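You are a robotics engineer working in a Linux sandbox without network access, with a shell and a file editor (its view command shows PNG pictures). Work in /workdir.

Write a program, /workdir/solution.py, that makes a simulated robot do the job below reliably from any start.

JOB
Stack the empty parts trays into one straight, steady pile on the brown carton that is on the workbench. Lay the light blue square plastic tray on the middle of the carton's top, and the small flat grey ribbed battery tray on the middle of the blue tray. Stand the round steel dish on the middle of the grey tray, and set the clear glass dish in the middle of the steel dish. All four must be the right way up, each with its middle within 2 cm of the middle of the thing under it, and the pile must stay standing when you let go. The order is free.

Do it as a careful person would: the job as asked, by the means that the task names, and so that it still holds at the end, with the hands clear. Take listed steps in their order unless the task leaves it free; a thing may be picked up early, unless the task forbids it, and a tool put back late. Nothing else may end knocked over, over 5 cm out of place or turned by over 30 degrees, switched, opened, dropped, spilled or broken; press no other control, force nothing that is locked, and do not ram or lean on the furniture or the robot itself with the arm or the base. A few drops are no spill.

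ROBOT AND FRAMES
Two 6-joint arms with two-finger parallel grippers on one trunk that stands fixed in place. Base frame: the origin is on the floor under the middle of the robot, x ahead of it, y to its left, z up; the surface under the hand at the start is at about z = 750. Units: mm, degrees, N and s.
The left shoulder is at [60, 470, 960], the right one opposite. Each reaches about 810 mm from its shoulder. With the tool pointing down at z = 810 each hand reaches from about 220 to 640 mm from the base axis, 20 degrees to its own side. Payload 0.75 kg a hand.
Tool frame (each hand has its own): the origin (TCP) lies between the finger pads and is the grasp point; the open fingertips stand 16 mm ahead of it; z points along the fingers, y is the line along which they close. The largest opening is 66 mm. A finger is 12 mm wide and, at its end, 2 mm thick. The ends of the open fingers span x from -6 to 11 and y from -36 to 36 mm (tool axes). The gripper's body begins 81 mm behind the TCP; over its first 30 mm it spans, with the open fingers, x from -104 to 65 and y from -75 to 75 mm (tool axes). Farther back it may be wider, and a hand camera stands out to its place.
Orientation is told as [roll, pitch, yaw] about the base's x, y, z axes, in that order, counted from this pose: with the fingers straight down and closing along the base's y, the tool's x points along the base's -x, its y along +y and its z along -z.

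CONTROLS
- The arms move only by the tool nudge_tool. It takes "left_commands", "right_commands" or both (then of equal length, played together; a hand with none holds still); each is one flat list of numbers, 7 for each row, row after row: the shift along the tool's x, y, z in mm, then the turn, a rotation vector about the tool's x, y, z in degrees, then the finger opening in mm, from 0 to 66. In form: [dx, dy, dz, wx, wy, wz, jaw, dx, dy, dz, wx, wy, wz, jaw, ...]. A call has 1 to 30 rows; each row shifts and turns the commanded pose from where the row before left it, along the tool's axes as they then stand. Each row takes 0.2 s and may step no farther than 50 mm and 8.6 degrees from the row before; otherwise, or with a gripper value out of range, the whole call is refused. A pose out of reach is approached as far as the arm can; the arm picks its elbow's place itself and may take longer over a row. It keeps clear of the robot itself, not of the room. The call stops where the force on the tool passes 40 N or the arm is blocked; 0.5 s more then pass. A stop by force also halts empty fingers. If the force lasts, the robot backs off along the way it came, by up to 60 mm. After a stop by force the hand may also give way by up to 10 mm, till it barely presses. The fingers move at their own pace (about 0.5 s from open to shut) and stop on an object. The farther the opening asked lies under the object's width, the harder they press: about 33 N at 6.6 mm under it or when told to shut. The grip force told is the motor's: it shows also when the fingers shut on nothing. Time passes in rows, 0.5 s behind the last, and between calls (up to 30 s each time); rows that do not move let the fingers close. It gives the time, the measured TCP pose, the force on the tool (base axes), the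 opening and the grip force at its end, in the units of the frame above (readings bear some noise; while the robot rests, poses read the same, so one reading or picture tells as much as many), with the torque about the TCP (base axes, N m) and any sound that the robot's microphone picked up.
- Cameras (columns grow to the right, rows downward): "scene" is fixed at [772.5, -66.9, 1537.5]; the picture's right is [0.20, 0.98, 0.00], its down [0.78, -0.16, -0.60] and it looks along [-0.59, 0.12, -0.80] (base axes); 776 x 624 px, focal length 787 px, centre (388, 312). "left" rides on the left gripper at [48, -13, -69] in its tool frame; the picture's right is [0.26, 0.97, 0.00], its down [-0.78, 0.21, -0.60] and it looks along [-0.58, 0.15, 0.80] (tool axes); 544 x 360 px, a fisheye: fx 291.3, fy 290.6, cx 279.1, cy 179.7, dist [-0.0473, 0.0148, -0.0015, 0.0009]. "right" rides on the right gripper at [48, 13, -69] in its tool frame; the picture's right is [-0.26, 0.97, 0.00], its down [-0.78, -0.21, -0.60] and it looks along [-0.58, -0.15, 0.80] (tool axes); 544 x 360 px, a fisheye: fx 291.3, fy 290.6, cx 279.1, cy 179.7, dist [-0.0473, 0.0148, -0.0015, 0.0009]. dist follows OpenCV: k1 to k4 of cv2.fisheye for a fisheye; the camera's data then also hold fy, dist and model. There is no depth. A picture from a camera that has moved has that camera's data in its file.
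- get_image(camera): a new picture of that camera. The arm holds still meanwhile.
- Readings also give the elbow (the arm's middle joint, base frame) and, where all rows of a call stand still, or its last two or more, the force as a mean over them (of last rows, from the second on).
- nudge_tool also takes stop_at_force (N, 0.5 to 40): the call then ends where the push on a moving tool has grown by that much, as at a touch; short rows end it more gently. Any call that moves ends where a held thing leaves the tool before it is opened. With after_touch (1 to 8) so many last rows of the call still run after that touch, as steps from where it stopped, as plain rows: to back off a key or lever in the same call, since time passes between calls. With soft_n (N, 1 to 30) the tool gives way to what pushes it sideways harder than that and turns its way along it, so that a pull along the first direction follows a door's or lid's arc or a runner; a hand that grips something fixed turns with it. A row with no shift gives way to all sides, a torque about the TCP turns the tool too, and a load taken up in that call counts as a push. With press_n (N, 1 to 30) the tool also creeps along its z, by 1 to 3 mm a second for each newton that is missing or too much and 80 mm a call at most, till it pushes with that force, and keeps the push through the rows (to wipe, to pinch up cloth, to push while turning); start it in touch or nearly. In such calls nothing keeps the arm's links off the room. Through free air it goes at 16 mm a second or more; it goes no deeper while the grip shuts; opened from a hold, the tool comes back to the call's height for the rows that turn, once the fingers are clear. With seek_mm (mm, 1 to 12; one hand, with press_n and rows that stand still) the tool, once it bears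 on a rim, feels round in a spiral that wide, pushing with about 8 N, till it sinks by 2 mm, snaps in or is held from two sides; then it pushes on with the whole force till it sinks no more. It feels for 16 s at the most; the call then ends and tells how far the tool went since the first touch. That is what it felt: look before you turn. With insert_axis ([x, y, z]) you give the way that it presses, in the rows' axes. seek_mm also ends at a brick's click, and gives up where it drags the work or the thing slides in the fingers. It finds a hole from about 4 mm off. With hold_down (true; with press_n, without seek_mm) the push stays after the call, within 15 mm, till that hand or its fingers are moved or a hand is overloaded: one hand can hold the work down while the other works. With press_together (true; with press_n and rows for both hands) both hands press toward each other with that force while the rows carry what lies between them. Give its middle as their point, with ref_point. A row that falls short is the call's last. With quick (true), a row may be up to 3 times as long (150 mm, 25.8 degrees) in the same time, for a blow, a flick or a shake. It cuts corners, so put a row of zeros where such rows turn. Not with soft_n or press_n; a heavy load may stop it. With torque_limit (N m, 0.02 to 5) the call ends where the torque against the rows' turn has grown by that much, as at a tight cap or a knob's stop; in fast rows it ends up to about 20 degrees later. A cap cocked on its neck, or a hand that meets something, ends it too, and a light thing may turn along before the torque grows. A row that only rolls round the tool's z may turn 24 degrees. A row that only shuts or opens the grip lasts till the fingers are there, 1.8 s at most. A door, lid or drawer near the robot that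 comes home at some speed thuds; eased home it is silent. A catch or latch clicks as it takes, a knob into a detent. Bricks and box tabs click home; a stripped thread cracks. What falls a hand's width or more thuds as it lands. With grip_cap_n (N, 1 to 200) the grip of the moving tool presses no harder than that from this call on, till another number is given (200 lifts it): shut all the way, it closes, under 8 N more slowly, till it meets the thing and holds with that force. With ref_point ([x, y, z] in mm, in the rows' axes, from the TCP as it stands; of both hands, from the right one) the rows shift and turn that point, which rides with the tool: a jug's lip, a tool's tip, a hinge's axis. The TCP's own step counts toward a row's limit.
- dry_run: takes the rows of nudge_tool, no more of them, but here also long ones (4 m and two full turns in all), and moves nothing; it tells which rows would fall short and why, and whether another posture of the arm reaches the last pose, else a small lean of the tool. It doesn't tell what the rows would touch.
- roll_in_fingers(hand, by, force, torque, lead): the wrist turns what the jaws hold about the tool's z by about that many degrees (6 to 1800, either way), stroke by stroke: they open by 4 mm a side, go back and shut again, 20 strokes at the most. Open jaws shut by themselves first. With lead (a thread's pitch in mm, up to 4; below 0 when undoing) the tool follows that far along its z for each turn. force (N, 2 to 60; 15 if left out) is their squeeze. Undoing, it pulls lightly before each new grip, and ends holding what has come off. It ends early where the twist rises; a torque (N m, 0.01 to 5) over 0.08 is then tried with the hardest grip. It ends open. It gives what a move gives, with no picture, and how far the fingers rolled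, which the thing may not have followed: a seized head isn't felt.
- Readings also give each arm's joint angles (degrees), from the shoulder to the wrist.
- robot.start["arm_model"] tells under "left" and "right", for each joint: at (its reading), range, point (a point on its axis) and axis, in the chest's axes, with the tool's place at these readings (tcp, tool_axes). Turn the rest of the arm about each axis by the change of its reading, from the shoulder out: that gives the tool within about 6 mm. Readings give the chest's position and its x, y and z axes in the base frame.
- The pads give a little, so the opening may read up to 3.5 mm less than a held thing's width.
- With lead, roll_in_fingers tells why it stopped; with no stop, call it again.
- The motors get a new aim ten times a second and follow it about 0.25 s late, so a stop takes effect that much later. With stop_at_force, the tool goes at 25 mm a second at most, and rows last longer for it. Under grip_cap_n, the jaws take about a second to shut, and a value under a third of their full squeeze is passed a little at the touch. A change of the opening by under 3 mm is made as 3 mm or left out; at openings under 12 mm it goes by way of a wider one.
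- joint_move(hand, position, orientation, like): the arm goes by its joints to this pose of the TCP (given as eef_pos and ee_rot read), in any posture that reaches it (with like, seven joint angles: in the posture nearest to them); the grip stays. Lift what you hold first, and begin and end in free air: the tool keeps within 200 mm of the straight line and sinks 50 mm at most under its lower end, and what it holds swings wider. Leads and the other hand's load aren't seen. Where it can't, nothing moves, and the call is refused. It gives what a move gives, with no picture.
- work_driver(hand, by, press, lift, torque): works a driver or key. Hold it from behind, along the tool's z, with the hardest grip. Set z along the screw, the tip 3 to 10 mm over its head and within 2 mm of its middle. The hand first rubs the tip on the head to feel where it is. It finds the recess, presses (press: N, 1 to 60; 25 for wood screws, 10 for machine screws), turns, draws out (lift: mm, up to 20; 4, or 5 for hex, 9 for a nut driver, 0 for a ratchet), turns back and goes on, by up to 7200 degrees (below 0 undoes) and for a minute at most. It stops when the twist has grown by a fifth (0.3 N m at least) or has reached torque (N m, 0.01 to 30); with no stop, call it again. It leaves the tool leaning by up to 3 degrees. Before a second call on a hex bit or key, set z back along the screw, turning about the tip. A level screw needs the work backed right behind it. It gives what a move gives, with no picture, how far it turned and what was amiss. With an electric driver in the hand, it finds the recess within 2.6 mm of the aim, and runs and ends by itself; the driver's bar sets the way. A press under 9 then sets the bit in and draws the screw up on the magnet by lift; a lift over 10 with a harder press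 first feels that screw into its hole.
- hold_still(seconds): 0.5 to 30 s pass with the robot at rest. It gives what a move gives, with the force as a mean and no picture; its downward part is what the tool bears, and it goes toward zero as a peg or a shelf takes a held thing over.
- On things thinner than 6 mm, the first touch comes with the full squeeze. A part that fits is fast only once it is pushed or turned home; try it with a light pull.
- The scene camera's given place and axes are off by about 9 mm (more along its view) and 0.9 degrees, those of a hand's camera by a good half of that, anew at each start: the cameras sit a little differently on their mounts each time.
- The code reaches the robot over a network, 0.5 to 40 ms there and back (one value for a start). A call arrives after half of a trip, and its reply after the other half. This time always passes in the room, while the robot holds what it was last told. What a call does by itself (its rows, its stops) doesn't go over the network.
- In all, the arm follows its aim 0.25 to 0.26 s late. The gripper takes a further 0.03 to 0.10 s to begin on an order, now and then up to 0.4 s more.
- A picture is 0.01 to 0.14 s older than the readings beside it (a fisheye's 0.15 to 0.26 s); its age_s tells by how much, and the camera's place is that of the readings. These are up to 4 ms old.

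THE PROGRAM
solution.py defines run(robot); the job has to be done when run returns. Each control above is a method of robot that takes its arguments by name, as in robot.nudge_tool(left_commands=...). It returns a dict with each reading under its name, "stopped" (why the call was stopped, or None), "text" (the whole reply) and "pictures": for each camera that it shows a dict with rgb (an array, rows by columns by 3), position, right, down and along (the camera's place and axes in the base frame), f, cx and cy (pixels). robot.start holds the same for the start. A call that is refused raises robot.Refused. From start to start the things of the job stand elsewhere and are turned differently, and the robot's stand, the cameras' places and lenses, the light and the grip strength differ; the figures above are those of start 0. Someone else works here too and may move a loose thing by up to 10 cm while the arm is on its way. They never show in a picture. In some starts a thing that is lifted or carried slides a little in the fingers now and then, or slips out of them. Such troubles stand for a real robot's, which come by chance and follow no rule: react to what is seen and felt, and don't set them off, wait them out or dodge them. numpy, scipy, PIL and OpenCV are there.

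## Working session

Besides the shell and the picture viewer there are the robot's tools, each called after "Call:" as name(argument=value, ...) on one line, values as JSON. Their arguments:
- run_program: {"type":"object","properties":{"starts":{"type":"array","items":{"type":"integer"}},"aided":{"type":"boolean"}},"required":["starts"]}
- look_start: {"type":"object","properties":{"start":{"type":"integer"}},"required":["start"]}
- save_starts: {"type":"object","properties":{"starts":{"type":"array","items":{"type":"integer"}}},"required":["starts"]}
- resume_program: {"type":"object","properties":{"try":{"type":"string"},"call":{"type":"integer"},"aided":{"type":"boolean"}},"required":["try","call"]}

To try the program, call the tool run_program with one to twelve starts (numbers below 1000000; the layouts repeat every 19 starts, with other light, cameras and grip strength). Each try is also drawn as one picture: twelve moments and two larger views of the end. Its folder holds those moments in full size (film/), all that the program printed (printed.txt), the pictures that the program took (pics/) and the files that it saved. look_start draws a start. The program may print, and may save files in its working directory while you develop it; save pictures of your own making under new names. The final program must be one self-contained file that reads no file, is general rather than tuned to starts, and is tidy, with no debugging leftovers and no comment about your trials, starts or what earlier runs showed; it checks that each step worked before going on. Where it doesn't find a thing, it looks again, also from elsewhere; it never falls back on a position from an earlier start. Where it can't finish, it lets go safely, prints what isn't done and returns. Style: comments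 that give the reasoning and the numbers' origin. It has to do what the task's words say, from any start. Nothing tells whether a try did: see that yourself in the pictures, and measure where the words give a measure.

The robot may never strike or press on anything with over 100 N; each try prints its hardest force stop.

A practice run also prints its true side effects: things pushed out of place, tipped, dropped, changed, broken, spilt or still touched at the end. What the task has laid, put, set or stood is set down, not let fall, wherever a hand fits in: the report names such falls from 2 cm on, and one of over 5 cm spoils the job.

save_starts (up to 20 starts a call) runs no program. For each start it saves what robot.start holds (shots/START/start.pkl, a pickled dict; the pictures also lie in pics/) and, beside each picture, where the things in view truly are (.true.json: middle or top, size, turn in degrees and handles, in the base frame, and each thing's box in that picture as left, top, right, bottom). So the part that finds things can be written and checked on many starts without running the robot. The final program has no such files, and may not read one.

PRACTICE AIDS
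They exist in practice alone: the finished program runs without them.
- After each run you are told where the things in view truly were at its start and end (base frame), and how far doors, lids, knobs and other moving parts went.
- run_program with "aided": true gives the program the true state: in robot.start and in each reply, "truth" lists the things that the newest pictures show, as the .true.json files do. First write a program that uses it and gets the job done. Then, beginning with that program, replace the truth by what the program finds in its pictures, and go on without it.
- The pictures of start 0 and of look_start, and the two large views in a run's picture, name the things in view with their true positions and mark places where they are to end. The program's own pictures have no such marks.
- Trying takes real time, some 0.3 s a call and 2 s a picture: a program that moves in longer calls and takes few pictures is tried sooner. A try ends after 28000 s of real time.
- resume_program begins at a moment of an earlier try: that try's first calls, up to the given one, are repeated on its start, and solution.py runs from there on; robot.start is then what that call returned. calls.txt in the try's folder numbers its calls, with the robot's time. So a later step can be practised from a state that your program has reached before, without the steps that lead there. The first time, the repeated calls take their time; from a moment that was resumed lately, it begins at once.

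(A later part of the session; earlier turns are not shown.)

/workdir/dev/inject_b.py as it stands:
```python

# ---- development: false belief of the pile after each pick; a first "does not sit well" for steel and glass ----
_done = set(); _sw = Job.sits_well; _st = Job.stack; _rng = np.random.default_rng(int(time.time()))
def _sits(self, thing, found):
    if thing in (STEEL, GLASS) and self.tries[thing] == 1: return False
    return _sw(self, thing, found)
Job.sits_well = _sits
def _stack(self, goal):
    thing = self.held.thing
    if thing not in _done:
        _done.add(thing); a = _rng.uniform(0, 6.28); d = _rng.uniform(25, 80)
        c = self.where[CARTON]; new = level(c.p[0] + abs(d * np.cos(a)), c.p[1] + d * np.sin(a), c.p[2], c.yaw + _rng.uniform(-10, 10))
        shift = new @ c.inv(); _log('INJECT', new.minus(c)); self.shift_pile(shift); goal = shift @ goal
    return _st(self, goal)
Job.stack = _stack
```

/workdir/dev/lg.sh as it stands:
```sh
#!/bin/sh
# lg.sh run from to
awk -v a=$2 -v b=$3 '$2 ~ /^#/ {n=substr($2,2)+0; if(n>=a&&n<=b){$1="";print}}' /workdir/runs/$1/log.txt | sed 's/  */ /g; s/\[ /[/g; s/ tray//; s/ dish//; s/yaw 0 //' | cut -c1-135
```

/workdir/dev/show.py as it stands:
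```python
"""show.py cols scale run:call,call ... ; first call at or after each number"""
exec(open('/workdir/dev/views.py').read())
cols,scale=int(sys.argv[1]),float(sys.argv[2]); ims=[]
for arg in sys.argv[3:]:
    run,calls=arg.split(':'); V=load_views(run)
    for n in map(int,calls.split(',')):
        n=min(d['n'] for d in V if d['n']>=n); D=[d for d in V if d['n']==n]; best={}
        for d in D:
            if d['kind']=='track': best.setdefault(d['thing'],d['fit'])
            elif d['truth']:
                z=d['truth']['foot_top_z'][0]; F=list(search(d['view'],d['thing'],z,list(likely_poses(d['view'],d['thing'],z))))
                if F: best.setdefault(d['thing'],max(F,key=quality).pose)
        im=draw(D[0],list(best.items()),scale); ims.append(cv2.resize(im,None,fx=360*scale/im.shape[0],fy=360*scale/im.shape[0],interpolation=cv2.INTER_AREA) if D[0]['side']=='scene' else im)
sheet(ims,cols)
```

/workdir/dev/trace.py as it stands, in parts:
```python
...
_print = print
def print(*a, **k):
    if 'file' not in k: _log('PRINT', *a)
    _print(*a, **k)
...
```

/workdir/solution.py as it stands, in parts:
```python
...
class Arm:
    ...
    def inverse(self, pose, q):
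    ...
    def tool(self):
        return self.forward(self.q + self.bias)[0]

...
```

View /tmp/m.png

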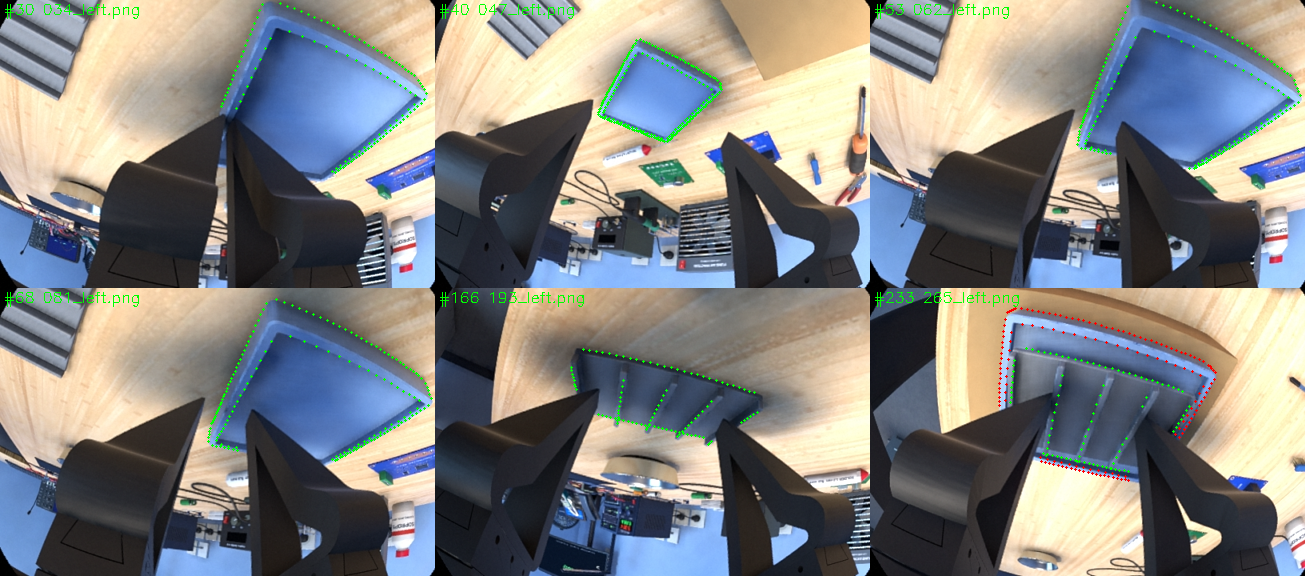

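View /workdir/runs/017_start9/film.png

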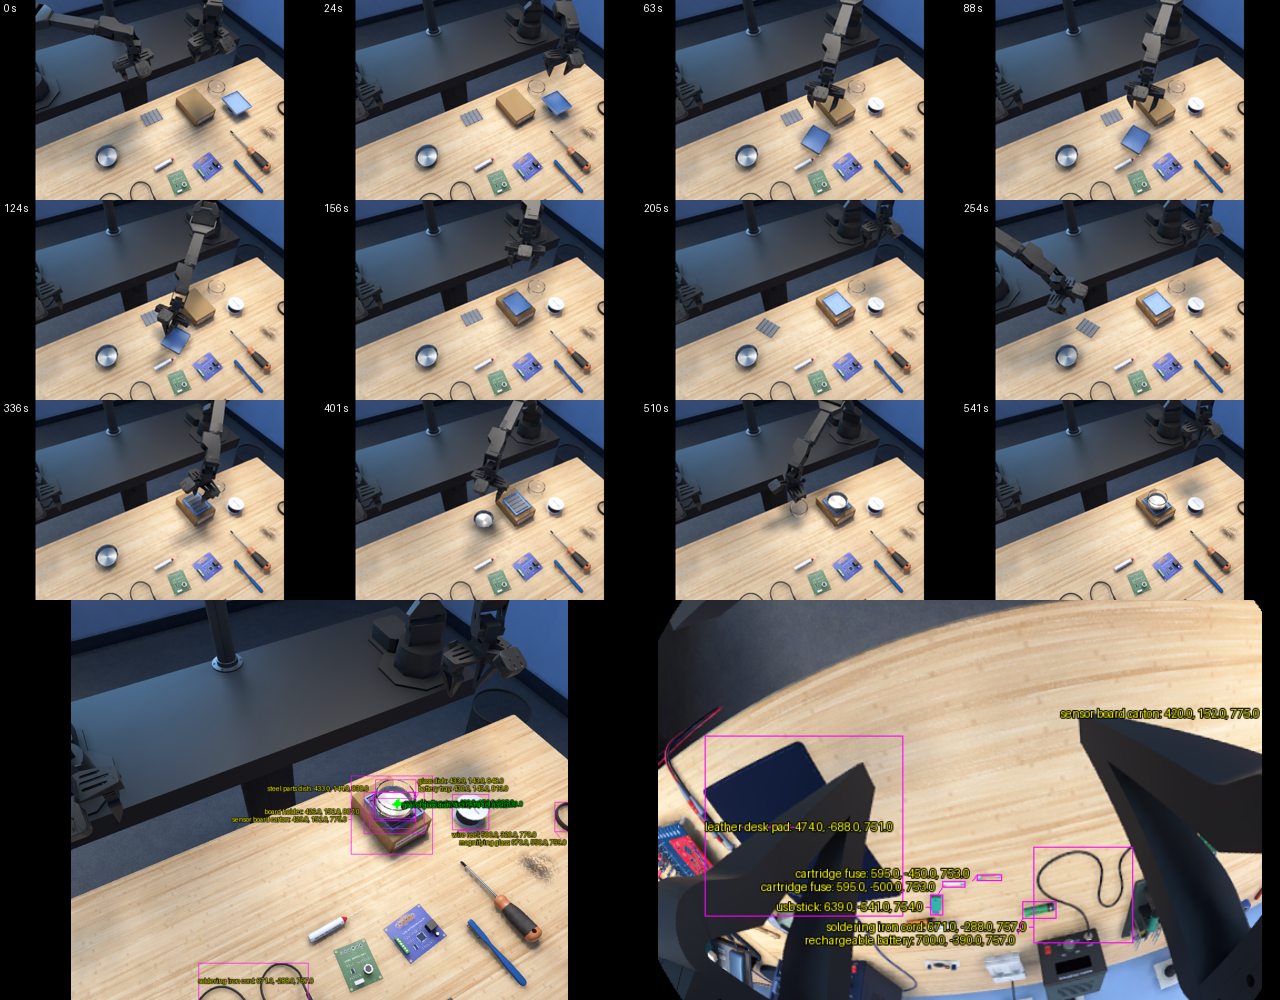

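```bash
cd /workdir && sh dev/lg.sh 017_start9 84 108 | grep -v hold+; echo; sh dev/lg.sh 017_start9 160 168;  sh dev/lg.sh 017_start9 210 242 | grep -v hold+
```

```text
 #85 move [1.1 -1.6 3.1 -0.4 -0.4 -0.1]
 #86 hold blue 0.62 0.60 s4 [-1.6 4.2 0.3 0.5 -1.1 0.6] err [6.8 -4.7 -0.7] tilt 1.8/2 sp0.6
 #86 vantage [-25. 43.3 50. ]
 #87 move [-1.5 -0.1 -1.7 0.3 -0.2 -0.1]
 #89 hold blue 0.68 0.61 s4 [-4.6 0.2 -0.3 0.7 0.3 0.5] err [9.9 0.8 -0. ] yaw 1 tilt 1.4/3 sp0.6
 #89 track carton 0.76 0.26 s1 [4.3 2.9 0.5 -0.1 -0.1 0.4] err [11.2 2. 0.5] yaw 1 tilt 0.1/0 sp3.0
 #89 line_up
 #90 move [-0. -0.3 2.4 -0.1 -0. 0.1]
 #91 hold blue 0.64 0.68 s8 [-4.5 -1.1 -4.5 -2.5 -1. -0.3] err [8.9 0.6 0.2] yaw 1 tilt 3.5/5 sp0.5
 #91 track carton 0.57 0.31 s2 [-1.8 -1.8 0.6 0.1 -0.2 0.1] err [9.4 0.1 0.6] yaw 1 tilt 0.2/0 sp0.9
 #93 hold blue 0.63 0.69 s8 [-4.5 -0.9 -4.6 -2.6 -0.8 -0.1] err [8.9 1.1 -0.4] yaw 1 tilt 0.5/1 sp0.6
 #93 track carton 0.62 0.29 s1 [-0.9 1. 0.2 -0. -0.1 -0. ] err [8.6 1.2 0.2] yaw 1 tilt 0.1/0 sp0.8
 #98 move [2.7 -1.6 1.6 -0.3 -0.2 0.1]
 #99 hold blue 0.62 0.70 s8 [-4.5 -1. -4.9 -2.8 -0.7 -0.1] err [9.1 1.9 0.3] yaw 1 tilt 0.6/2 sp0.6
 #99 track carton 0.65 0.28 s0 [-0.1 -0. 0.4 -0.1 0. -0.2] err [8.5 1.2 0.4] yaw 1 tilt 0.1/0 sp0.8
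 #101 hold blue 0.58 0.70 s9 [-4.3 -0.9 -5.1 -3.2 -1. -0.2] err [9.8 1.1 0.4] tilt 0.3/1 sp0.6
 #101 hold* blue 0.61 0.69 s3 [-4.4 -1.3 -4.6 -4. -1.5 -0.5] err [9.6 0.8 1. ] tilt 1.2/1 sp0.8
 #101 track carton 0.63 0.29 s0 [-0.3 0.2 0.4 0. 0. -0. ] err [8.2 1.4 0.4] yaw 1 tilt 0.0/0 sp0.8
 #105 hold blue 0.66 0.69 s8 [-4.5 -0.9 -4.8 -2.7 -1. -0.1] err [9.1 1.3 -0. ] yaw 1 tilt 0.4/1 sp0.6
 #105 track carton 0.64 0.31 s0 [0.5 -0.1 0.4 -0. 0. -0.1] err [8.7 1.3 0.4] yaw 1 tilt 0.0/0 sp0.7
 #105 lower
 #106 move touch [0.4 -2.1 4.8 -0. -0.4 -0.1]
 #107 hold blue 0.64 0.66 s6 [-4.7 -0.5 -3.5 -1.6 -0.3 0. ] err [10.1 1.8 0.4] yaw 1 tilt 1.2/0 sp0.6
 #107 let_go

 #160 track grey 0.71 0.79 s0 [0.2 -0.1 0.3 0.2 0.1 0. ] err [6.4 -7.1 0.3] yaw 1 tilt 0.2/0 sp0.9
 #166 track grey 0.72 0.79 s1 [0.6 -1.6 2.9 -0.1 -0.2 0.1] err [7. -8.8 2.9] yaw 1 tilt 0.2/0 sp0.9
 #167 move touch [1.8 -0.8 11.8 -0.8 -0.6 0.2]
 #167 PRINT Trouble: the fingers did not get down beside the wall of the grey.
 #168 PLAN grey right 3.4 lean 14 [424. 20. 45. -99.] [537. 11. 53. -47.] goal [410. 0. 750.] 90
 #168 inspect_pile
 #212 track grey 0.74 0.79 s0 [-0. 0. 0.3 0.2 -0.1 0. ] err [4.8 -9.4 0.3] yaw -0 tilt 0.2/0 sp0.6
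 #213 move touch [0.8 -0.7 5.5 -0.3 -0.1 -0. ]
 #214 jaw 30 41.9 26.0 bias [0.3 0.4 -1.7 -0.3 0.2 2.6]
 #215 move [0.2 0.6 -6.2 0.3 0.6 0.4]
 #216 hold grey 0.66 0.72 s4 [0.7 1.9 0.1 -2.4 -0.6 -0.1] err [5.6 -12.6 -3.4] tilt 2.4/1 sp0.6
 #216 vantage [0. 0. 50.]
 #217 move [3. -1.1 -2.3 -0. -0.1 0.6]
 #219 hold grey 0.73 0.73 s0 [-0. -0.1 -0.1 -0. 0.2 -0.1] err [7.7 -11.4 -2.7] tilt 0.5/3 sp0.5
 #219 track blue 0.70 0.47 s1 [-2.2 -1. 1.3 -0.2 -0.1 0.2] err [6.9 -7.4 1.3] tilt 0.2/0 sp0.4
 #219 line_up
 #220 move [-0.2 0.9 2.6 -0.4 0. 0.2]
 #221 hold grey 0.72 0.73 s0 [-0.1 0.1 -0.1 -0.1 0.2 -0.1] err [8.1 -11.1 -3. ] tilt 0.3/3 sp0.5
 #221 track blue 0.73 0.43 s0 [-0.2 -0.3 0.4 -0.3 -0.1 0. ] err [6.7 -7.7 0.4] tilt 0.3/0 sp0.4
 #225 hold grey 0.69 0.72 s1 [-0. -0.1 0.5 -1.1 -0.1 -0.2] err [8.2 -11.1 -3.3] yaw -0 tilt 0.8/3 sp0.5
 #225 track blue 0.75 0.53 s1 [0.3 0.1 1.2 -0.6 -0.1 -0. ] err [7. -7.5 1.2] tilt 0.6/0 sp0.4
 #229 hold grey 0.63 0.72 s1 [-0.1 -0.2 0.4 -1.2 -0.1 -0.2] err [8.2 -11.1 -2.5] yaw -0 tilt 0.1/4 sp0.5
 #229 track blue 0.72 0.50 s1 [-0.1 -0.1 0.8 -0.3 -0. -0.1] err [7. -7.6 0.8] tilt 0.3/0 sp0.4
 #231 hold grey 0.66 0.71 s2 [0.4 0.1 1.2 -1.6 -0.8 0.5] err [8.1 -11. -1.2] yaw 1 tilt 2.0/8 sp0.5
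 #231 track blue 0.77 0.51 s1 [-0.3 0.4 0.7 -0.3 -0.1 0. ] err [6.7 -7.2 0.7] tilt 0.3/0 sp0.3
 #233 hold grey 0.65 0.72 s0 [0. -0.1 0.3 -0.6 -0.3 -0. ] err [7.3 -10.4 -2.2] yaw 1 tilt 1.3/10 sp0.5
 #233 track blue 0.77 0.52 s0 [-0.3 0.3 0.6 -0.3 -0.1 0. ] err [6.4 -6.9 0.6] tilt 0.3/0 sp0.3
 #233 lower
 #234 move touch [1.4 -2.2 5.7 -0.4 -0.3 0.1]
 #235 hold grey 0.66 0.72 s0 [0. -0.6 -0.4 -0.2 -0.3 -0.3] err [8.1 -11.2 -4.4] yaw -0 tilt 0.3/3 sp0.5
 #235 let_go
 #237 jaw 47.9 47.8 0.1 bias [0.3 0.4 -1.7 -0.3 0.2 2.6]
 #238 inspect_pile
 #241 sight carton 0.83 0.86 z750 err [7.8 -6.4 1. ] tilt 0.7/0 | 0.57 0.75 z750 err [17.8 -6. -1.6] yaw -0 tilt 2.3/0
 #241 track blue 0.84 0.74 s0 [-0. 0.4 -0.4 -0.3 -0.2 0.2] err [7.6 -5.1 -0.4] tilt 0.4/0 sp0.7
 #241 track grey 0.62 1.00 s2 [1.4 3.3 -1.2 -0.4 0.6 0.1] err [9.9 -5. -1.7] yaw -0 tilt 0.7/0 sp0.9
 #241 PILE carto [420. 152. 750.] t0 blue [426. 152. 800.] t0 grey [427. 150. 809.] t0
 #242 PLAN steel right 0.6 lean 5 [405. -29. 38. 15.] [495. -15. 39. -36.] goal [410. 0. 750.] 60
 #242 inspect_pile
```

```bash
cd /workdir && cat >> dev/trace.py <<'EOF'
_JL = open('joints.txt', 'w'); _send = Arm.send
def _sendlog(self, pose, jaw=None, speed=120, rest=1):
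    q0 = self.q.copy(); a0 = self.inverse(self.command, self.q); p0 = self.tool.p
    try: _send(self, pose, jaw, speed, rest)
    finally:
        a = self.inverse(pose, self.q)
        _print(_S['n'], self.side, speed, *np.round(np.r_[q0, a0, a, self.q, self.lag.ravel(), self.tool.p - p0], 2), file=_JL, flush=True)
Arm.send = _sendlog
EOF
cat src/*.py dev/trace.py dev/inject_b.py > solution.py && python3 -m py_compile solution.py
```

```text
(no output)
```

Call:
run_program(starts=[9,1,6], aided=true)

```text
start 9: the program ran to its end; ended at 397 s after 274 calls; force stops 0; side effects: none; picture: runs/018_start9/film.png
truly, at the start (base frame, mm): board holder middle [500.0, 320.0, 797.0], turned 180.0 degrees; sensor board carton middle [420.0, 152.0, 775.0], turned 95.0 degrees; battery tray middle [366.0, -44.0, 754.0], turned 180.0 degrees; steel parts dish middle [454.0, -284.0, 763.0], turned 76.0 degrees; glass dish middle [371.0, 310.0, 766.0], turned 154.0 degrees; wire reel middle [500.0, 320.0, 770.0], turned 180.0 degrees; solder wire dispenser middle [586.0, -78.0, 758.0], turned 2.0 degrees; cross screwdriver middle [690.0, 235.0, 765.0], turned -175.0 degrees; controller board middle [670.0, 50.0, 758.0], turned -83.0 degrees; sensor board middle [670.0, -80.0, 756.0], turned -96.0 degrees
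truly, at the end (base frame, mm): board holder middle [427.0, 145.0, 807.0], turned -176.0 degrees; sensor board carton middle [420.0, 152.0, 775.0], turned 95.0 degrees; battery tray middle [429.0, 136.0, 813.0], turned 94.0 degrees; steel parts dish middle [428.0, 135.0, 830.0], turned 170.0 degrees; glass dish middle [428.0, 135.0, 848.0], turned 151.0 degrees; wire reel middle [501.0, 320.0, 770.0], turned -180.0 degrees; cartridge fuse middle [595.0, -450.0, 753.0], turned -11.0 degrees; cartridge fuse middle [595.0, -500.0, 753.0], turned -11.0 degrees; leather desk pad middle [474.0, -688.0, 751.0], turned -179.0 degrees; usb stick middle [639.0, -541.0, 754.0], turned -110.0 degrees; magnifying glass middle [670.0, 550.0, 759.0], turned -160.0 degrees; soldering iron cord middle [671.0, -288.0, 757.0]; rechargeable battery middle [700.0, -390.0, 757.0], turned 180.0 degrees
truly, parts that move: fume extractor switch turns from -12 (shut) to 12 (open) degrees: -12 at the start, -12 to -12 on the way, -12 at the end; temperature knob turns from 0 (shut) to 240 (open) degrees: 0 at the start, 0 to 0 on the way, 0 at the end; soldering station switch turns from -12 (shut) to 12 (open) degrees: -12 at the start, -12 to -12 on the way, -12 at the end; extractor rotor turns from 0 (shut) to 360 (open) degrees: 0 at the start, 0 to 0 on the way, 0 at the end
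Trouble: the fingers did not get down beside the wall of the blue tray.
Trouble: the pile is out of reach as the steel dish is held.
Trouble: the glass dish does not sit well on the steel dish.

start 1: the program ran to its end; ended at 508 s after 274 calls; force stops 0; side effects: none; picture: runs/018_start1/film.png
truly, at the start (base frame, mm): board holder middle [400.0, 320.0, 797.0], turned 180.0 degrees; sensor board carton middle [435.0, 67.0, 775.0], turned 92.0 degrees; battery tray middle [287.0, -80.0, 754.0], turned 180.0 degrees; steel parts dish middle [431.0, -207.0, 763.0], turned 91.0 degrees; glass dish middle [260.0, 85.0, 766.0], turned 139.0 degrees; wire reel middle [400.0, 320.0, 770.0], turned 180.0 degrees; solder wire dispenser middle [486.0, -78.0, 758.0], turned 2.0 degrees; cross screwdriver middle [590.0, 235.0, 765.0], turned -175.0 degrees; controller board middle [570.0, 50.0, 758.0], turned -83.0 degrees; sensor board middle [570.0, -80.0, 756.0], turned -96.0 degrees; antistatic brush middle [672.0, 160.0, 756.0], turned -172.0 degrees; soldering iron cord middle [571.0, -288.0, 757.0]; fume extractor switch middle [703.0, -113.0, 883.0], turned to -12.0 degrees (shut -12.0, open 12.0); soldering iron middle [677.0, -190.0, 794.0], turned -90.0 degrees; magnifying glass middle [570.0, 550.0, 759.0], turned -160.0 degrees
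truly, at the end (base frame, mm): board holder middle [433.0, 67.0, 807.0], turned -179.0 degrees; sensor board carton middle [435.0, 67.0, 775.0], turned 92.0 degrees; battery tray middle [431.0, 60.0, 813.0], turned 91.0 degrees; steel parts dish middle [429.0, 58.0, 830.0], turned 172.0 degrees; glass dish middle [260.0, 85.0, 766.0], turned 139.0 degrees; wire reel middle [400.0, 320.0, 770.0], turned 180.0 degrees; cartridge fuse middle [495.0, -450.0, 753.0], turned -11.0 degrees; cartridge fuse middle [495.0, -500.0, 753.0], turned -11.0 degrees; usb stick middle [539.0, -541.0, 754.0], turned -110.0 degrees; magnifying glass middle [570.0, 550.0, 759.0], turned -160.0 degrees; soldering iron cord middle [571.0, -288.0, 757.0]; rechargeable battery middle [600.0, -390.0, 757.0], turned 180.0 degrees; leather desk pad middle [374.0, -688.0, 751.0], turned -179.0 degrees; rechargeable battery middle [580.0, -580.0, 757.0], turned 180.0 degrees; rechargeable battery middle [600.0, -550.0, 757.0], turned 180.0 degrees; cross screwdriver middle [590.0, 235.0, 765.0], turned -175.0 degrees
truly, parts that move: fume extractor switch turns from -12 (shut) to 12 (open) degrees: -12 at the start, -12 to -12 on the way, -12 at the end; temperature knob turns from 0 (shut) to 240 (open) degrees: 0 at the start, 0 to 0 on the way, 0 at the end; extractor rotor turns from 0 (shut) to 360 (open) degrees: 0 at the start, 0 to 0 on the way, 0 at the end; soldering station switch turns from -12 (shut) to 12 (open) degrees: -12 at the start, -12 to -12 on the way, -12 at the end
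Trouble: the steel dish does not sit well on the grey tray.
Trouble: the grey tray does not sit well on the blue tray.
Trouble: the grey tray is not where it was last seen.
Trouble: the grey tray is no longer under the hand.
Trouble: neither arm can take the grey tray to the pile.
Trouble: the grey tray is no longer under the hand.
Trouble: the grey tray is not where it was last seen.
Trouble: the grey tray is not where it was last seen.
Trouble: neither arm can take the grey tray to the pile.
Not done: the grey tray is not on the blue tray.
Not done: the steel dish is not on the grey tray.
Not done: the glass dish is not on the steel dish.

start 6: the program ran to its end; ended at 573 s after 311 calls; force stops 0; side effects: none; picture: runs/018_start6/film.png
truly, at the start (base frame, mm): board holder middle [500.0, 320.0, 797.0], turned 180.0 degrees; sensor board carton middle [416.0, 77.0, 775.0], turned -131.0 degrees; battery tray middle [514.0, -69.0, 754.0], turned 180.0 degrees; steel parts dish middle [424.0, -283.0, 763.0], turned -79.0 degrees; glass dish middle [378.0, 317.0, 766.0], turned -110.0 degrees; solder wire dispenser middle [586.0, -78.0, 758.0], turned 2.0 degrees; wire reel middle [500.0, 320.0, 770.0], turned 180.0 degrees; sensor board middle [670.0, -80.0, 756.0], turned -96.0 degrees; controller board middle [670.0, 50.0, 758.0], turned -83.0 degrees; soldering iron cord middle [671.0, -288.0, 757.0]; cross screwdriver middle [690.0, 235.0, 765.0], turned -175.0 degrees; soldering iron middle [777.0, -190.0, 794.0], turned -90.0 degrees; fume extractor switch middle [803.0, -113.0, 883.0], turned to -12.0 degrees (shut -12.0, open 12.0); cartridge fuse middle [595.0, -450.0, 753.0], turned -11.0 degrees; antistatic brush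 middle [772.0, 160.0, 756.0], turned -172.0 degrees; extractor rotor middle [828.0, -70.0, 815.0], turned to 0.0 degrees (shut 0.0, open 360.0)
truly, at the end (base frame, mm): board holder middle [417.0, 78.0, 807.0], turned 139.0 degrees; sensor board carton middle [416.0, 77.0, 775.0], turned -131.0 degrees; battery tray middle [419.0, 78.0, 813.0], turned -130.0 degrees; steel parts dish middle [421.0, 79.0, 830.0], turned 10.0 degrees; glass dish middle [378.0, 317.0, 766.0], turned -110.0 degrees; wire reel middle [500.0, 320.0, 770.0], turned 180.0 degrees; cartridge fuse middle [595.0, -450.0, 753.0], turned -11.0 degrees; cartridge fuse middle [595.0, -500.0, 753.0], turned -11.0 degrees; leather desk pad middle [474.0, -688.0, 751.0], turned -179.0 degrees; magnifying glass middle [670.0, 550.0, 759.0], turned -160.0 degrees; usb stick middle [639.0, -541.0, 754.0], turned -110.0 degrees; soldering iron cord middle [671.0, -288.0, 757.0]; rechargeable battery middle [700.0, -390.0, 757.0], turned 180.0 degrees
truly, parts that move: fume extractor switch turns from -12 (shut) to 12 (open) degrees: -12 at the start, -12 to -12 on the way, -12 at the end; extractor rotor turns from 0 (shut) to 360 (open) degrees: 0 at the start, 0 to 0 on the way, 0 at the end; temperature knob turns from 0 (shut) to 240 (open) degrees: 0 at the start, 0 to 0 on the way, 0 at the end; soldering station switch turns from -12 (shut) to 12 (open) degrees: -12 at the start, -12 to -12 on the way, -12 at the end
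Trouble: the pile is not seen.
Trouble: the steel dish does not sit well on the grey tray.
Trouble: the grey tray does not sit well on the blue tray.
Trouble: the grey tray is not where it was last seen.
Trouble: the grey tray is nowhere to be seen.
Trouble: the grey tray is not where it was last seen.
Trouble: the grey tray is not where it was last seen.
Trouble: the grey tray is not where it was last seen.
Trouble: the grey tray is not where it was last seen.
Not done: the grey tray is not on the blue tray.
Not done: the steel dish is not on the grey tray.
Not done: the glass dish is not on the steel dish.
```

```bash
cd /workdir && python3 dev/sum.py 018 | cut -c1-150 | head -24; cat > dev/jl.py <<'EOF'
import sys,numpy as np
np.set_printoptions(precision=2,suppress=True,linewidth=200)
a,b=int(sys.argv[2]),int(sys.argv[3])
for l in open(f'/workdir/runs/{sys.argv[1]}/joints.txt'):
    t=l.split(); n=int(t[0])
    if a<=n<=b:
        v=np.array(t[3:],float); q0,a0,a1,q=v[:24].reshape(4,6); lag=v[24:36].reshape(2,6)
        print(n,t[1][0],t[2],'q2 %.0f q3 %.0f'%(q[1],q[2]),'dq',(q-q0)[:3],'aim-q',(a1-q)[:3],'lag2',lag[:,1],'lag3',lag[:,2],'dz %.1f'%v[38])
EOF
python3 dev/jl.py 018_start9 8 62
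```

```text
== 018_start1 508 #274 cpu 213
   #29 blue left 5.4 lean 5 | looks 4 rel [ 0.7 -0.4] tilt 0.4/1 | tracbl 0.82 holdbl 0.76 tracca 0.12 sighca 0.84
    #63 slid from 0.64 hold+ grey tray 0.72 0.69 s1 [-0.1 2.3 0.5 3.4 0.5 0.8] err [-5. 6. -0.7] yaw 0 tilt 2.0/1 sp0.7
   #65 grey right 4.8 lean 29 | looks 5 rel [-0.3  3.8] tilt 0.4/4 | tracgr 0.72 holdgr 0.64 tracbl 0.07 sighca 0.85
    #67 slid from 0.65 hold* grey tray 0.73 0.70 s1 [0. 2.4 1.2 3.9 0.6 0.2] err [-4.9 7.4 -1. ] yaw 1 tilt 4.3/1 sp0.7
   #112 steel right 1.2 lean 5 | looks 7 rel [1.9 0.8] tilt 0.4/2 | tracst 0.82 holdst 0.77 tracbl 0.07 sighca 0.85
    #122 PRINT Trouble: the steel dish does not sit well on the grey tray.
    #127 PRINT Trouble: the grey tray does not sit well on the blue tray.
    #133 PRINT Trouble: the grey tray is not where it was last seen.
    #169 PRINT Trouble: the grey tray is no longer under the hand.
    #178 PRINT Trouble: neither arm can take the grey tray to the pile.
    #189 PRINT Trouble: the grey tray is no longer under the hand.
    #197 PRINT Trouble: the grey tray is not where it was last seen.
    #236 PRINT Trouble: the grey tray is not where it was last seen.
    #273 PRINT Trouble: neither arm can take the grey tray to the pile.
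    #274 PRINT Not done: the grey tray is not on the blue tray.
    #274 PRINT Not done: the steel dish is not on the grey tray.
    #274 PRINT Not done: the glass dish is not on the steel dish.
   END blue 2 z800.0 t0
== 018_start6 573 #311 cpu 235
   #30 blue left 6.7 lean 14 | looks 4 rel [0.2 0. ] tilt 0.1/1 | tracbl 0.76 holdbl 0.80 tracca 0.03 sighca 0.85
    #61 PRINT Trouble: the pile is not seen.
    #61 set_aside
    #63 slid from 0.57 hold* grey tray 0.76 0.68 s2 [ 0.7 -0.1 -2.8 -0. 7.5 -0.2] err [-0.2 2.2 -0. ] yaw 1 tilt 7.4/7 sp0.7
8 l 200 q2 31 q3 86 dq [  4.5   22.58 -21.67] aim-q [-0.15  0.37  0.07] lag2 [-1.35  0.47] lag3 [-0.5  -0.02] dz -67.2
9 l 80 q2 32 q3 87 dq [-0.01  0.93  0.96] aim-q [-0.12  0.71  0.4 ] lag2 [-1.35  0.42] lag3 [-0.21 -0.02] dz -12.0
11 l 40 q2 33 q3 88 dq [0.24 0.45 1.67] aim-q [-0.14  0.71  0.19] lag2 [-1.35  0.57] lag3 [-0.21  0.18] dz -11.2
12 l 40 q2 34 q3 88 dq [-0.19  0.29 -0.06] aim-q [-0.23  0.56  0.25] lag2 [-1.35  0.57] lag3 [-0.21  0.19] dz -2.2
14 l 30 q2 34 q3 88 dq [ 0.21 -0.31  0.64] aim-q [-0.07  1.1   0.49] lag2 [-1.35  0.57] lag3 [-0.21  0.19] dz -0.2
15 l 80 q2 31 q3 87 dq [ 0.   -2.78 -1.31] aim-q [-0.07 -1.69 -0.52] lag2 [-1.35  0.57] lag3 [-0.21  0.19] dz 28.9
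16 l 200 q2 6 q3 104 dq [ 18.75 -25.69  17.63] aim-q [ 0.19 -0.7  -0.28] lag2 [-1.52  0.57] lag3 [-0.37  0.19] dz 108.4
18 l 200 q2 8 q3 106 dq [-22.89   1.89   2.  ] aim-q [-0.02  0.49 -0.29] lag2 [-1.21  0.57] lag3 [-0.37 -0.05] dz -22.9
20 l 200 q2 22 q3 102 dq [-1.06 13.2  -4.03] aim-q [ 0.13  0.29 -0.4 ] lag2 [-1.21  0.53] lag3 [-0.37 -0.17] dz -75.6
21 l 80 q2 24 q3 102 dq [0.08 1.04 0.29] aim-q [0.08 0.65 0.28] lag2 [-1.21  0.41] lag3 [-0.39 -0.17] dz -8.8
23 l 40 q2 25 q3 103 dq [0.02 0.46 1.54] aim-q [0.23 0.78 0.01] lag2 [-1.21  0.53] lag3 [-0.39 -0.17] dz -9.8
24 l 40 q2 25 q3 104 dq [0.33 0.34 0.23] aim-q [ 0.03  0.7  -0.05] lag2 [-1.21  0.53] lag3 [-0.39 -0.08] dz -3.6
26 l 40 q2 25 q3 103 dq [-0.36 -0.72  0.25] aim-q [-0.1  -1.27 -0.06] lag2 [-1.21  0.53] lag3 [-0.39 -0.08] dz 4.2
27 l 40 q2 25 q3 103 dq [-0.1  -0.03 -0.02] aim-q [-0.2  -1.31 -0.04] lag2 [-1.21  0.53] lag3 [-0.39 -0.08] dz 0.4
29 l 40 q2 25 q3 103 dq [-0.37 -0.73  0.21] aim-q [-0.09 -1.19 -0.07] lag2 [-1.21  0.53] lag3 [-0.39 -0.08] dz 4.5
30 l 40 q2 25 q3 103 dq [-0.11 -0.02 -0.03] aim-q [-0.15 -1.17 -0.04] lag2 [-1.21  0.53] lag3 [-0.39 -0.08] dz 0.3
31 l 40 q2 25 q3 103 dq [-0.2   0.01 -0.06] aim-q [-0.02 -1.18  0.02] lag2 [-1.21  0.53] lag3 [-0.39 -0.08] dz 0.2
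33 l 30 q2 26 q3 103 dq [-0.31  0.28  0.18] aim-q [0.13 0.94 0.5 ] lag2 [-1.21  0.53] lag3 [-0.39 -0.08] dz -2.8
34 l 120 q2 26 q3 103 dq [0.   0.   0.04] aim-q [0.13 0.94 0.46] lag2 [-1.21  0.53] lag3 [-0.39 -0.08] dz -0.1
35 l 40 q2 24 q3 103 dq [ 0.18 -2.03 -0.73] aim-q [-0.05 -1.63 -0.62] lag2 [-1.21  0.53] lag3 [-0.39 -0.08] dz 17.9
37 l 80 q2 21 q3 102 dq [-0.36 -3.49 -0.9 ] aim-q [-0.01 -1.09 -1.15] lag2 [-1.42  0.53] lag3 [-0.39 -0.08] dz 29.5
38 l 110 q2 20 q3 99 dq [16.03 -0.6  -2.98] aim-q [ 0.46 -1.07 -0.73] lag2 [-1.25  0.53] lag3 [-0.77 -0.08] dz 18.1
40 l 110 q2 20 q3 98 dq [-16.22  -1.24  -0.13] aim-q [-0.31 -0.75 -0.79] lag2 [-1.25  0.53] lag3 [-0.75 -0.08] dz 9.8
42 l 110 q2 24 q3 92 dq [24.71  4.49 -5.65] aim-q [ 0.19  0.36 -0.5 ] lag2 [-1.08  0.53] lag3 [-0.75 -0.08] dz -7.8
44 l 60 q2 26 q3 94 dq [-0.2   1.04  2.29] aim-q [-0.05  0.49  0.23] lag2 [-1.08  0.44] lag3 [-0.62 -0.08] dz -18.7
46 l 40 q2 28 q3 96 dq [-0.19  1.05  1.81] aim-q [-0.02  0.5   0.08] lag2 [-1.08  0.46] lag3 [-0.62  0.07] dz -16.3
47 l 40 q2 28 q3 96 dq [ 0.29  0.07 -0.02] aim-q [0.03 0.43 0.1 ] lag2 [-1.08  0.48] lag3 [-0.62  0.08] dz -0.5
49 l 30 q2 29 q3 96 dq [-0.22 -0.24  0.55] aim-q [-0.33  0.87  0.28] lag2 [-1.08  0.48] lag3 [-0.62  0.08] dz -0.5
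51 l 40 q2 29 q3 95 dq [-0.13 -0.56  0.08] aim-q [ 0.13  0.56 -0.08] lag2 [-1.08  0.48] lag3 [-0.62  0.08] dz 4.1
52 l 120 q2 29 q3 95 dq [-0.01 -0.02  0.  ] aim-q [ 0.14  0.58 -0.08] lag2 [-1.08  0.48] lag3 [-0.62  0.08] dz 0.2
53 l 40 q2 27 q3 94 dq [-0.11 -2.07 -1.42] aim-q [-0.05 -1.41 -0.6 ] lag2 [-1.08  0.48] lag3 [-0.62  0.08] dz 22.4
54 l 80 q2 26 q3 93 dq [ 0.02 -1.01 -0.31] aim-q [-0.07 -1.19 -0.94] lag2 [-1.24  0.48] lag3 [-0.61  0.08] dz 9.3
55 l 200 q2 6 q3 104 dq [ -1.39 -19.38  10.57] aim-q [-0.18 -1.18 -0.01] lag2 [-1.21  0.48] lag3 [-0.61  0.08] dz 91.5
57 l 200 q2 6 q3 104 dq [-0.34 -0.93  0.5 ] aim-q [-0.16 -1.08 -0.13] lag2 [-1.2   0.48] lag3 [-0.61  0.04] dz 3.6
59 l 200 q2 38 q3 71 dq [ 17.41  30.96 -32.29] aim-q [ 0.09  0.86 -2.17] lag2 [-1.14  0.48] lag3 [-0.61  0.04] dz -84.1
61 l 200 q2 51 q3 50 dq [  7.26  12.23 -20.75] aim-q [-0.06  0.26  0.02] lag2 [-1.14  0.67] lag3 [-0.96  0.04] dz 1.5
62 l 80 q2 56 q3 53 dq [-0.02  4.87  3.79] aim-q [-0.35  0.28  0.84] lag2 [-1.14  0.46] lag3 [-0.47  0.04] dz -67.1
```

```bash
cd /workdir && sh dev/lg.sh 018_start9 1 56 | grep -v "hold+"; python3 dev/show.py 3 0.8 018_start9:13,32,36,45,48,50
```

```text
 #3 sight carton 0.89 1.00 z750 err [-14.1 -0.3 -3.9] yaw 1 tilt 0.6/0
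 #3 sight blue 0.64 1.00 z790 err [-19.3 5. -7.1] yaw 1 tilt 0.4/0 | 0.61 1.00 z750 err [-26.2 15.7 -21.6] yaw 1 tilt 2.1/0
 #3 sight grey 0.84 1.00 z750 err [-14.9 -0.8 -8.6] yaw 1 tilt 1.9/0 | 0.51 1.00 z750 err [-11. 17.8 -1.2] tilt 3.0/0
 #3 sight steel 0.75 1.00 z750 err [-6.8 -1.9 -6.4] tilt 2.3/0
 #3 sight glass 0.74 1.00 z750 err [-15.5 -2.1 -0.2] tilt 0.3/0 | 0.52 0.62 z750 err [272. -535.3 -1.8] yaw 0 tilt 0.0/0
 #3 PLAN blue left 2.7 lean 5 [451. 3. 50. -27.] [435. -4. 50. 41.] goal [405.8 152. 800. ] -84
 #3 inspect_pile
 #5 sight carton 0.80 1.00 z750 err [0. -2.7 -7.1] yaw -2 tilt 0.2/0 | 0.48 1.00 z750 err [271.6 -188.4 -3.6] yaw -8 tilt 1.0/0
 #5 PILE carto [420. 152. 750.] t0
 #7 sight blue 0.84 1.00 z790 err [5. 1.3 -0.4] tilt 0.8/0 | 0.63 1.00 z750 err [41.3 -1.7 -30. ] yaw 90 tilt 0.6/0
 #7 PLAN blue left 3.1 lean 5 [475. 3. 53. -26.] [449. -4. 52. 43.] goal [424.6 151. 800. ] -85
 #7 pick
 #10 track blue 0.77 0.80 s0 [-0.6 0.8 1.2 0.3 -0. 0.3] err [5.6 2.5 1.2] yaw 1 tilt 0.3/0 sp0.4
 #13 track blue 0.81 0.73 s0 [0.4 0.2 0.5 0.2 -0.1 -0.1] err [6.6 2.4 0.5] yaw 1 tilt 0.3/0 sp0.4
 #14 move touch [1.4 -1.3 5.9 -0.2 -0.4 -0. ]
 #14 PRINT Trouble: the fingers did not get down beside the wall of the blue.
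 #14 PLAN blue left 3.4 lean 5 [422. -6. 50. 75.] [445. -4. 51. 43.] goal [424.6 151. 800. ] 5
 #14 inspect_pile
 #15 move [-0.9 1.5 -4.3 0.4 0.2 -0.1]
 #17 sight carton 0.83 1.00 z750 err [5. -1.1 -0.6] tilt 0.4/0 | 0.56 1.00 z750 err [16.6 -1. -7.2] yaw -1 tilt 6.5/0
 #17 PILE carto [420. 152. 750.] t0
 #19 sight blue 0.83 1.00 z790 err [7. 1.5 -0.4] tilt 0.7/0 | 0.62 1.00 z750 err [42.4 -1.3 -30.6] yaw 90 tilt 0.7/0
 #19 PLAN blue left 3.4 lean 5 [423. -6. 50. 75.] [445. -4. 52. 43.] goal [425.4 150.9 800. ] 5
 #19 pick
 #22 track blue 0.73 0.73 s1 [-2.8 -3.5 0. -0.6 -0.2 -0.4] err [4.9 -1.6 0. ] yaw -0 tilt 0.6/0 sp0.4
 #25 track blue 0.75 0.74 s0 [-0.1 -0.1 -0.3 -0.3 -0. 0.4] err [4.6 -1.7 -0.3] tilt 0.3/0 sp0.4
 #28 track blue 0.76 0.74 s0 [0.5 0.3 0.1 -0.4 -0.1 -0. ] err [5. -1.4 0.1] tilt 0.4/0 sp0.4
 #32 track blue 0.76 0.75 s0 [0. -0. 0.3 -0.3 -0.1 0.1] err [4.9 -1.5 0.3] tilt 0.3/0 sp0.4
 #33 move touch [4.2 -0.2 5.3 -0. -0.8 -0. ]
 #34 jaw 0 3.1 25.5 bias [0.1 -0.2 -0.7 -0.9 0.1 3.2]
 #35 move [-2.4 -1. -4.1 0.1 0.5 -0.3]
 #36 hold blue 0.69 0.56 s3 [0.8 2.8 3. 0.2 -2.4 0.3] err [5.5 -1.5 -1.8] yaw 1 tilt 2.6/1 sp0.5
 #36 INJECT [22.4 63.6 0. 0. 0. 2.4]
 #36 vantage [0. 0. 50.]
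 #37 move [-2.3 2.2 -0.9 -0.3 0.2 0.1]
 #39 hold blue 0.70 0.56 s2 [0.5 2.7 2.7 0.5 -2.1 0.3] err [4.9 -1.9 -1.2] yaw 1 tilt 0.1/2 sp0.4
 #39 track carton 0.20 0.42 s1 [-2.5 6.1 -0.7 -0.2 0.1 0. ] err [25.4 68.7 -0.7] yaw 2 tilt 0.2/0 sp1.7
 #41 sight carton 0.89 1.00 z750 err [4.7 -1.3 -3.9] yaw 1 tilt 0.7/0 | 0.56 1.00 z750 err [-9.4 -3.9 -1.7] yaw 1 tilt 0.6/0
 #41 vantage [0. 0. 50.]
 #43 hold blue 0.72 0.56 s2 [0.4 2.8 2.1 0.5 -1.6 0.3] err [4.7 -2.1 -1.7] tilt 0.4/2 sp0.4
 #43 track carton 0.71 0.47 s0 [0.5 -0.4 0.3 -0.3 -0.1 -0.2] err [5. -1.3 0.3] yaw 1 tilt 0.3/0 sp0.7
 #43 line_up
 #44 move [1.9 -0.1 1.7 0. -0.3 0. ]
 #45 hold blue 0.79 0.56 s2 [0.4 2.9 2.1 0.5 -1.6 0.3] err [5.5 -2. -1.3] tilt 0.2/2 sp0.4
 #45 track carton 0.75 0.47 s0 [-0.2 0. 0.3 -0.2 -0.1 -0. ] err [4.8 -1.4 0.3] tilt 0.2/0 sp0.7
 #48 hold blue 0.81 0.56 s2 [0.4 2.9 2.1 0.4 -1.6 0.4] err [5.2 -2.1 -1.6] yaw 1 tilt 0.5/2 sp0.4
 #48 track carton 0.79 0.57 s0 [0.2 -0.2 0.5 -0.1 -0.1 0. ] err [5. -1.6 0.5] yaw 1 tilt 0.2/0 sp0.6
 #48 lower
 #49 move touch [-0.9 0.1 3.8 0.4 -0.1 -0.3]
 #50 hold blue 0.80 0.56 s5 [0.8 3. 4.2 0.4 -3.4 0.6] err [5.6 -2.2 -1.2] yaw 1 tilt 1.9/0 sp0.4
 #50 let_go
 #52 jaw 18 17.9 0.0 bias [0.1 -0.2 -0.7 -0.9 0.1 3.2]
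 #53 inspect_pile
 #56 sight carton 0.83 0.86 z750 err [7.5 0.7 -0.3] yaw 1 tilt 0.5/0 | 0.59 0.72 z750 err [-13.3 16. -5.7] yaw -89 tilt 0.3/0
 #56 track blue 0.80 1.00 s2 [4.8 -1.7 -1. 0.2 -0.4 -0.3] err [7.8 0.5 -1. ] yaw 1 tilt 0.4/0 sp0.7
 #56 PILE carto [420. 152. 750.] t0 blue [424. 148. 800.] t0
 #56 PLAN grey left 2.8 lean 14 [572. 14. 66. -70.] [453. -14. 48. 59.] goal [431.8 148.5 808.5] -85
 #56 inspect_pile
```

View /tmp/m.png

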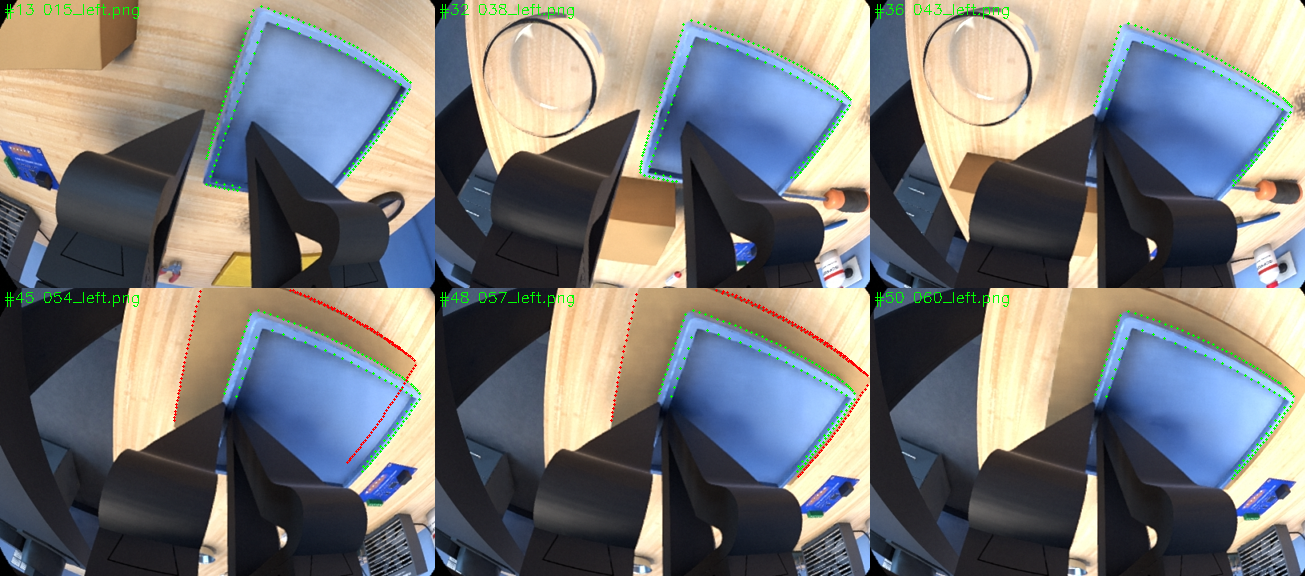

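```bash
cd /workdir && awk '$1>=9 && $1<=14 || $1>=44 && $1<=51 {print $1, "q0",$5,$6,$7,$8,"| aim",$17,$18,$19,$20,"| q",$23,$24,$25,$26,"| dp",$40,$41,$42}' runs/018_start9/joints.txt; python3 - <<'EOF'
import json
for n in ('012','015','057','060'):
    try: d=json.load(open(f'/workdir/runs/018_start9/pics/{n}_left.json')); print(n,d['position'],d.get('age_s'))
    except Exception as e: print(e)
EOF
ls runs/018_start9/pics | head -30 | tr '\n' ' '
```

```text
9 q0 31.18 86.0 -1.21 59.2 | aim 32.82 87.36 -2.01 56.45 | q 32.11 86.96 -1.55 56.88 | dp 0.94 0.59 -12.01
11 q0 32.9 86.38 -1.52 56.81 | aim 34.06 88.24 -2.22 54.54 | q 33.35 88.05 -1.59 54.56 | dp -3.77 -0.54 -11.24
12 q0 33.35 88.05 -1.59 54.56 | aim 34.2 88.24 -2.63 54.66 | q 33.64 87.99 -2.12 54.61 | dp 0.83 3.1 -2.2
14 q0 34.44 87.47 -2.05 54.42 | aim 35.23 88.6 -2.63 53.13 | q 34.13 88.11 -2.06 53.65 | dp -1.17 -1.46 -0.21
44 q0 25.12 92.03 6.13 61.09 | aim 26.65 94.55 6.19 57.17 | q 26.16 94.32 6.2 57.21 | dp 0.15 2.65 -18.67
46 q0 26.99 93.82 6.16 57.05 | aim 28.54 95.71 6.33 54.27 | q 28.04 95.63 6.25 54.03 | dp -0.7 3.25 -16.3
47 q0 28.04 95.63 6.25 54.03 | aim 28.54 95.71 6.69 54.81 | q 28.11 95.61 6.25 54.41 | dp -2.7 -0.71 -0.52
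49 q0 28.93 95.14 6.18 54.19 | aim 29.56 95.97 6.42 53.17 | q 28.69 95.69 6.21 53.83 | dp -0.01 2.35 -0.52
51 q0 29.54 95.09 6.2 53.79 | aim 29.54 95.09 6.2 53.79 | q 28.98 95.17 5.93 53.83 | dp 1.71 0.79 4.06
012 [455.6, 266.2, 899.3] 0.166
015 [455.1, 269.0, 881.6] 0.186
057 [358.9, 193.7, 892.3] 0.179
060 [359.4, 193.5, 887.9] 0.183
000_left.json 000_left.png 000_right.json 000_right.png 000_scene.json 000_scene.png 003_scene.json 003_scene.png 006_left.json 006_left.png 008_left.json 008_left.png 012_left.json 012_left.png 015_left.json 015_left.png 020_left.json 020_left.png 023_left.json 023_left.png 027_left.json 027_left.png 030_left.json 030_left.png 034_left.json 034_left.png 038_left.json 038_left.png 043_left.json 043_left.png 
```

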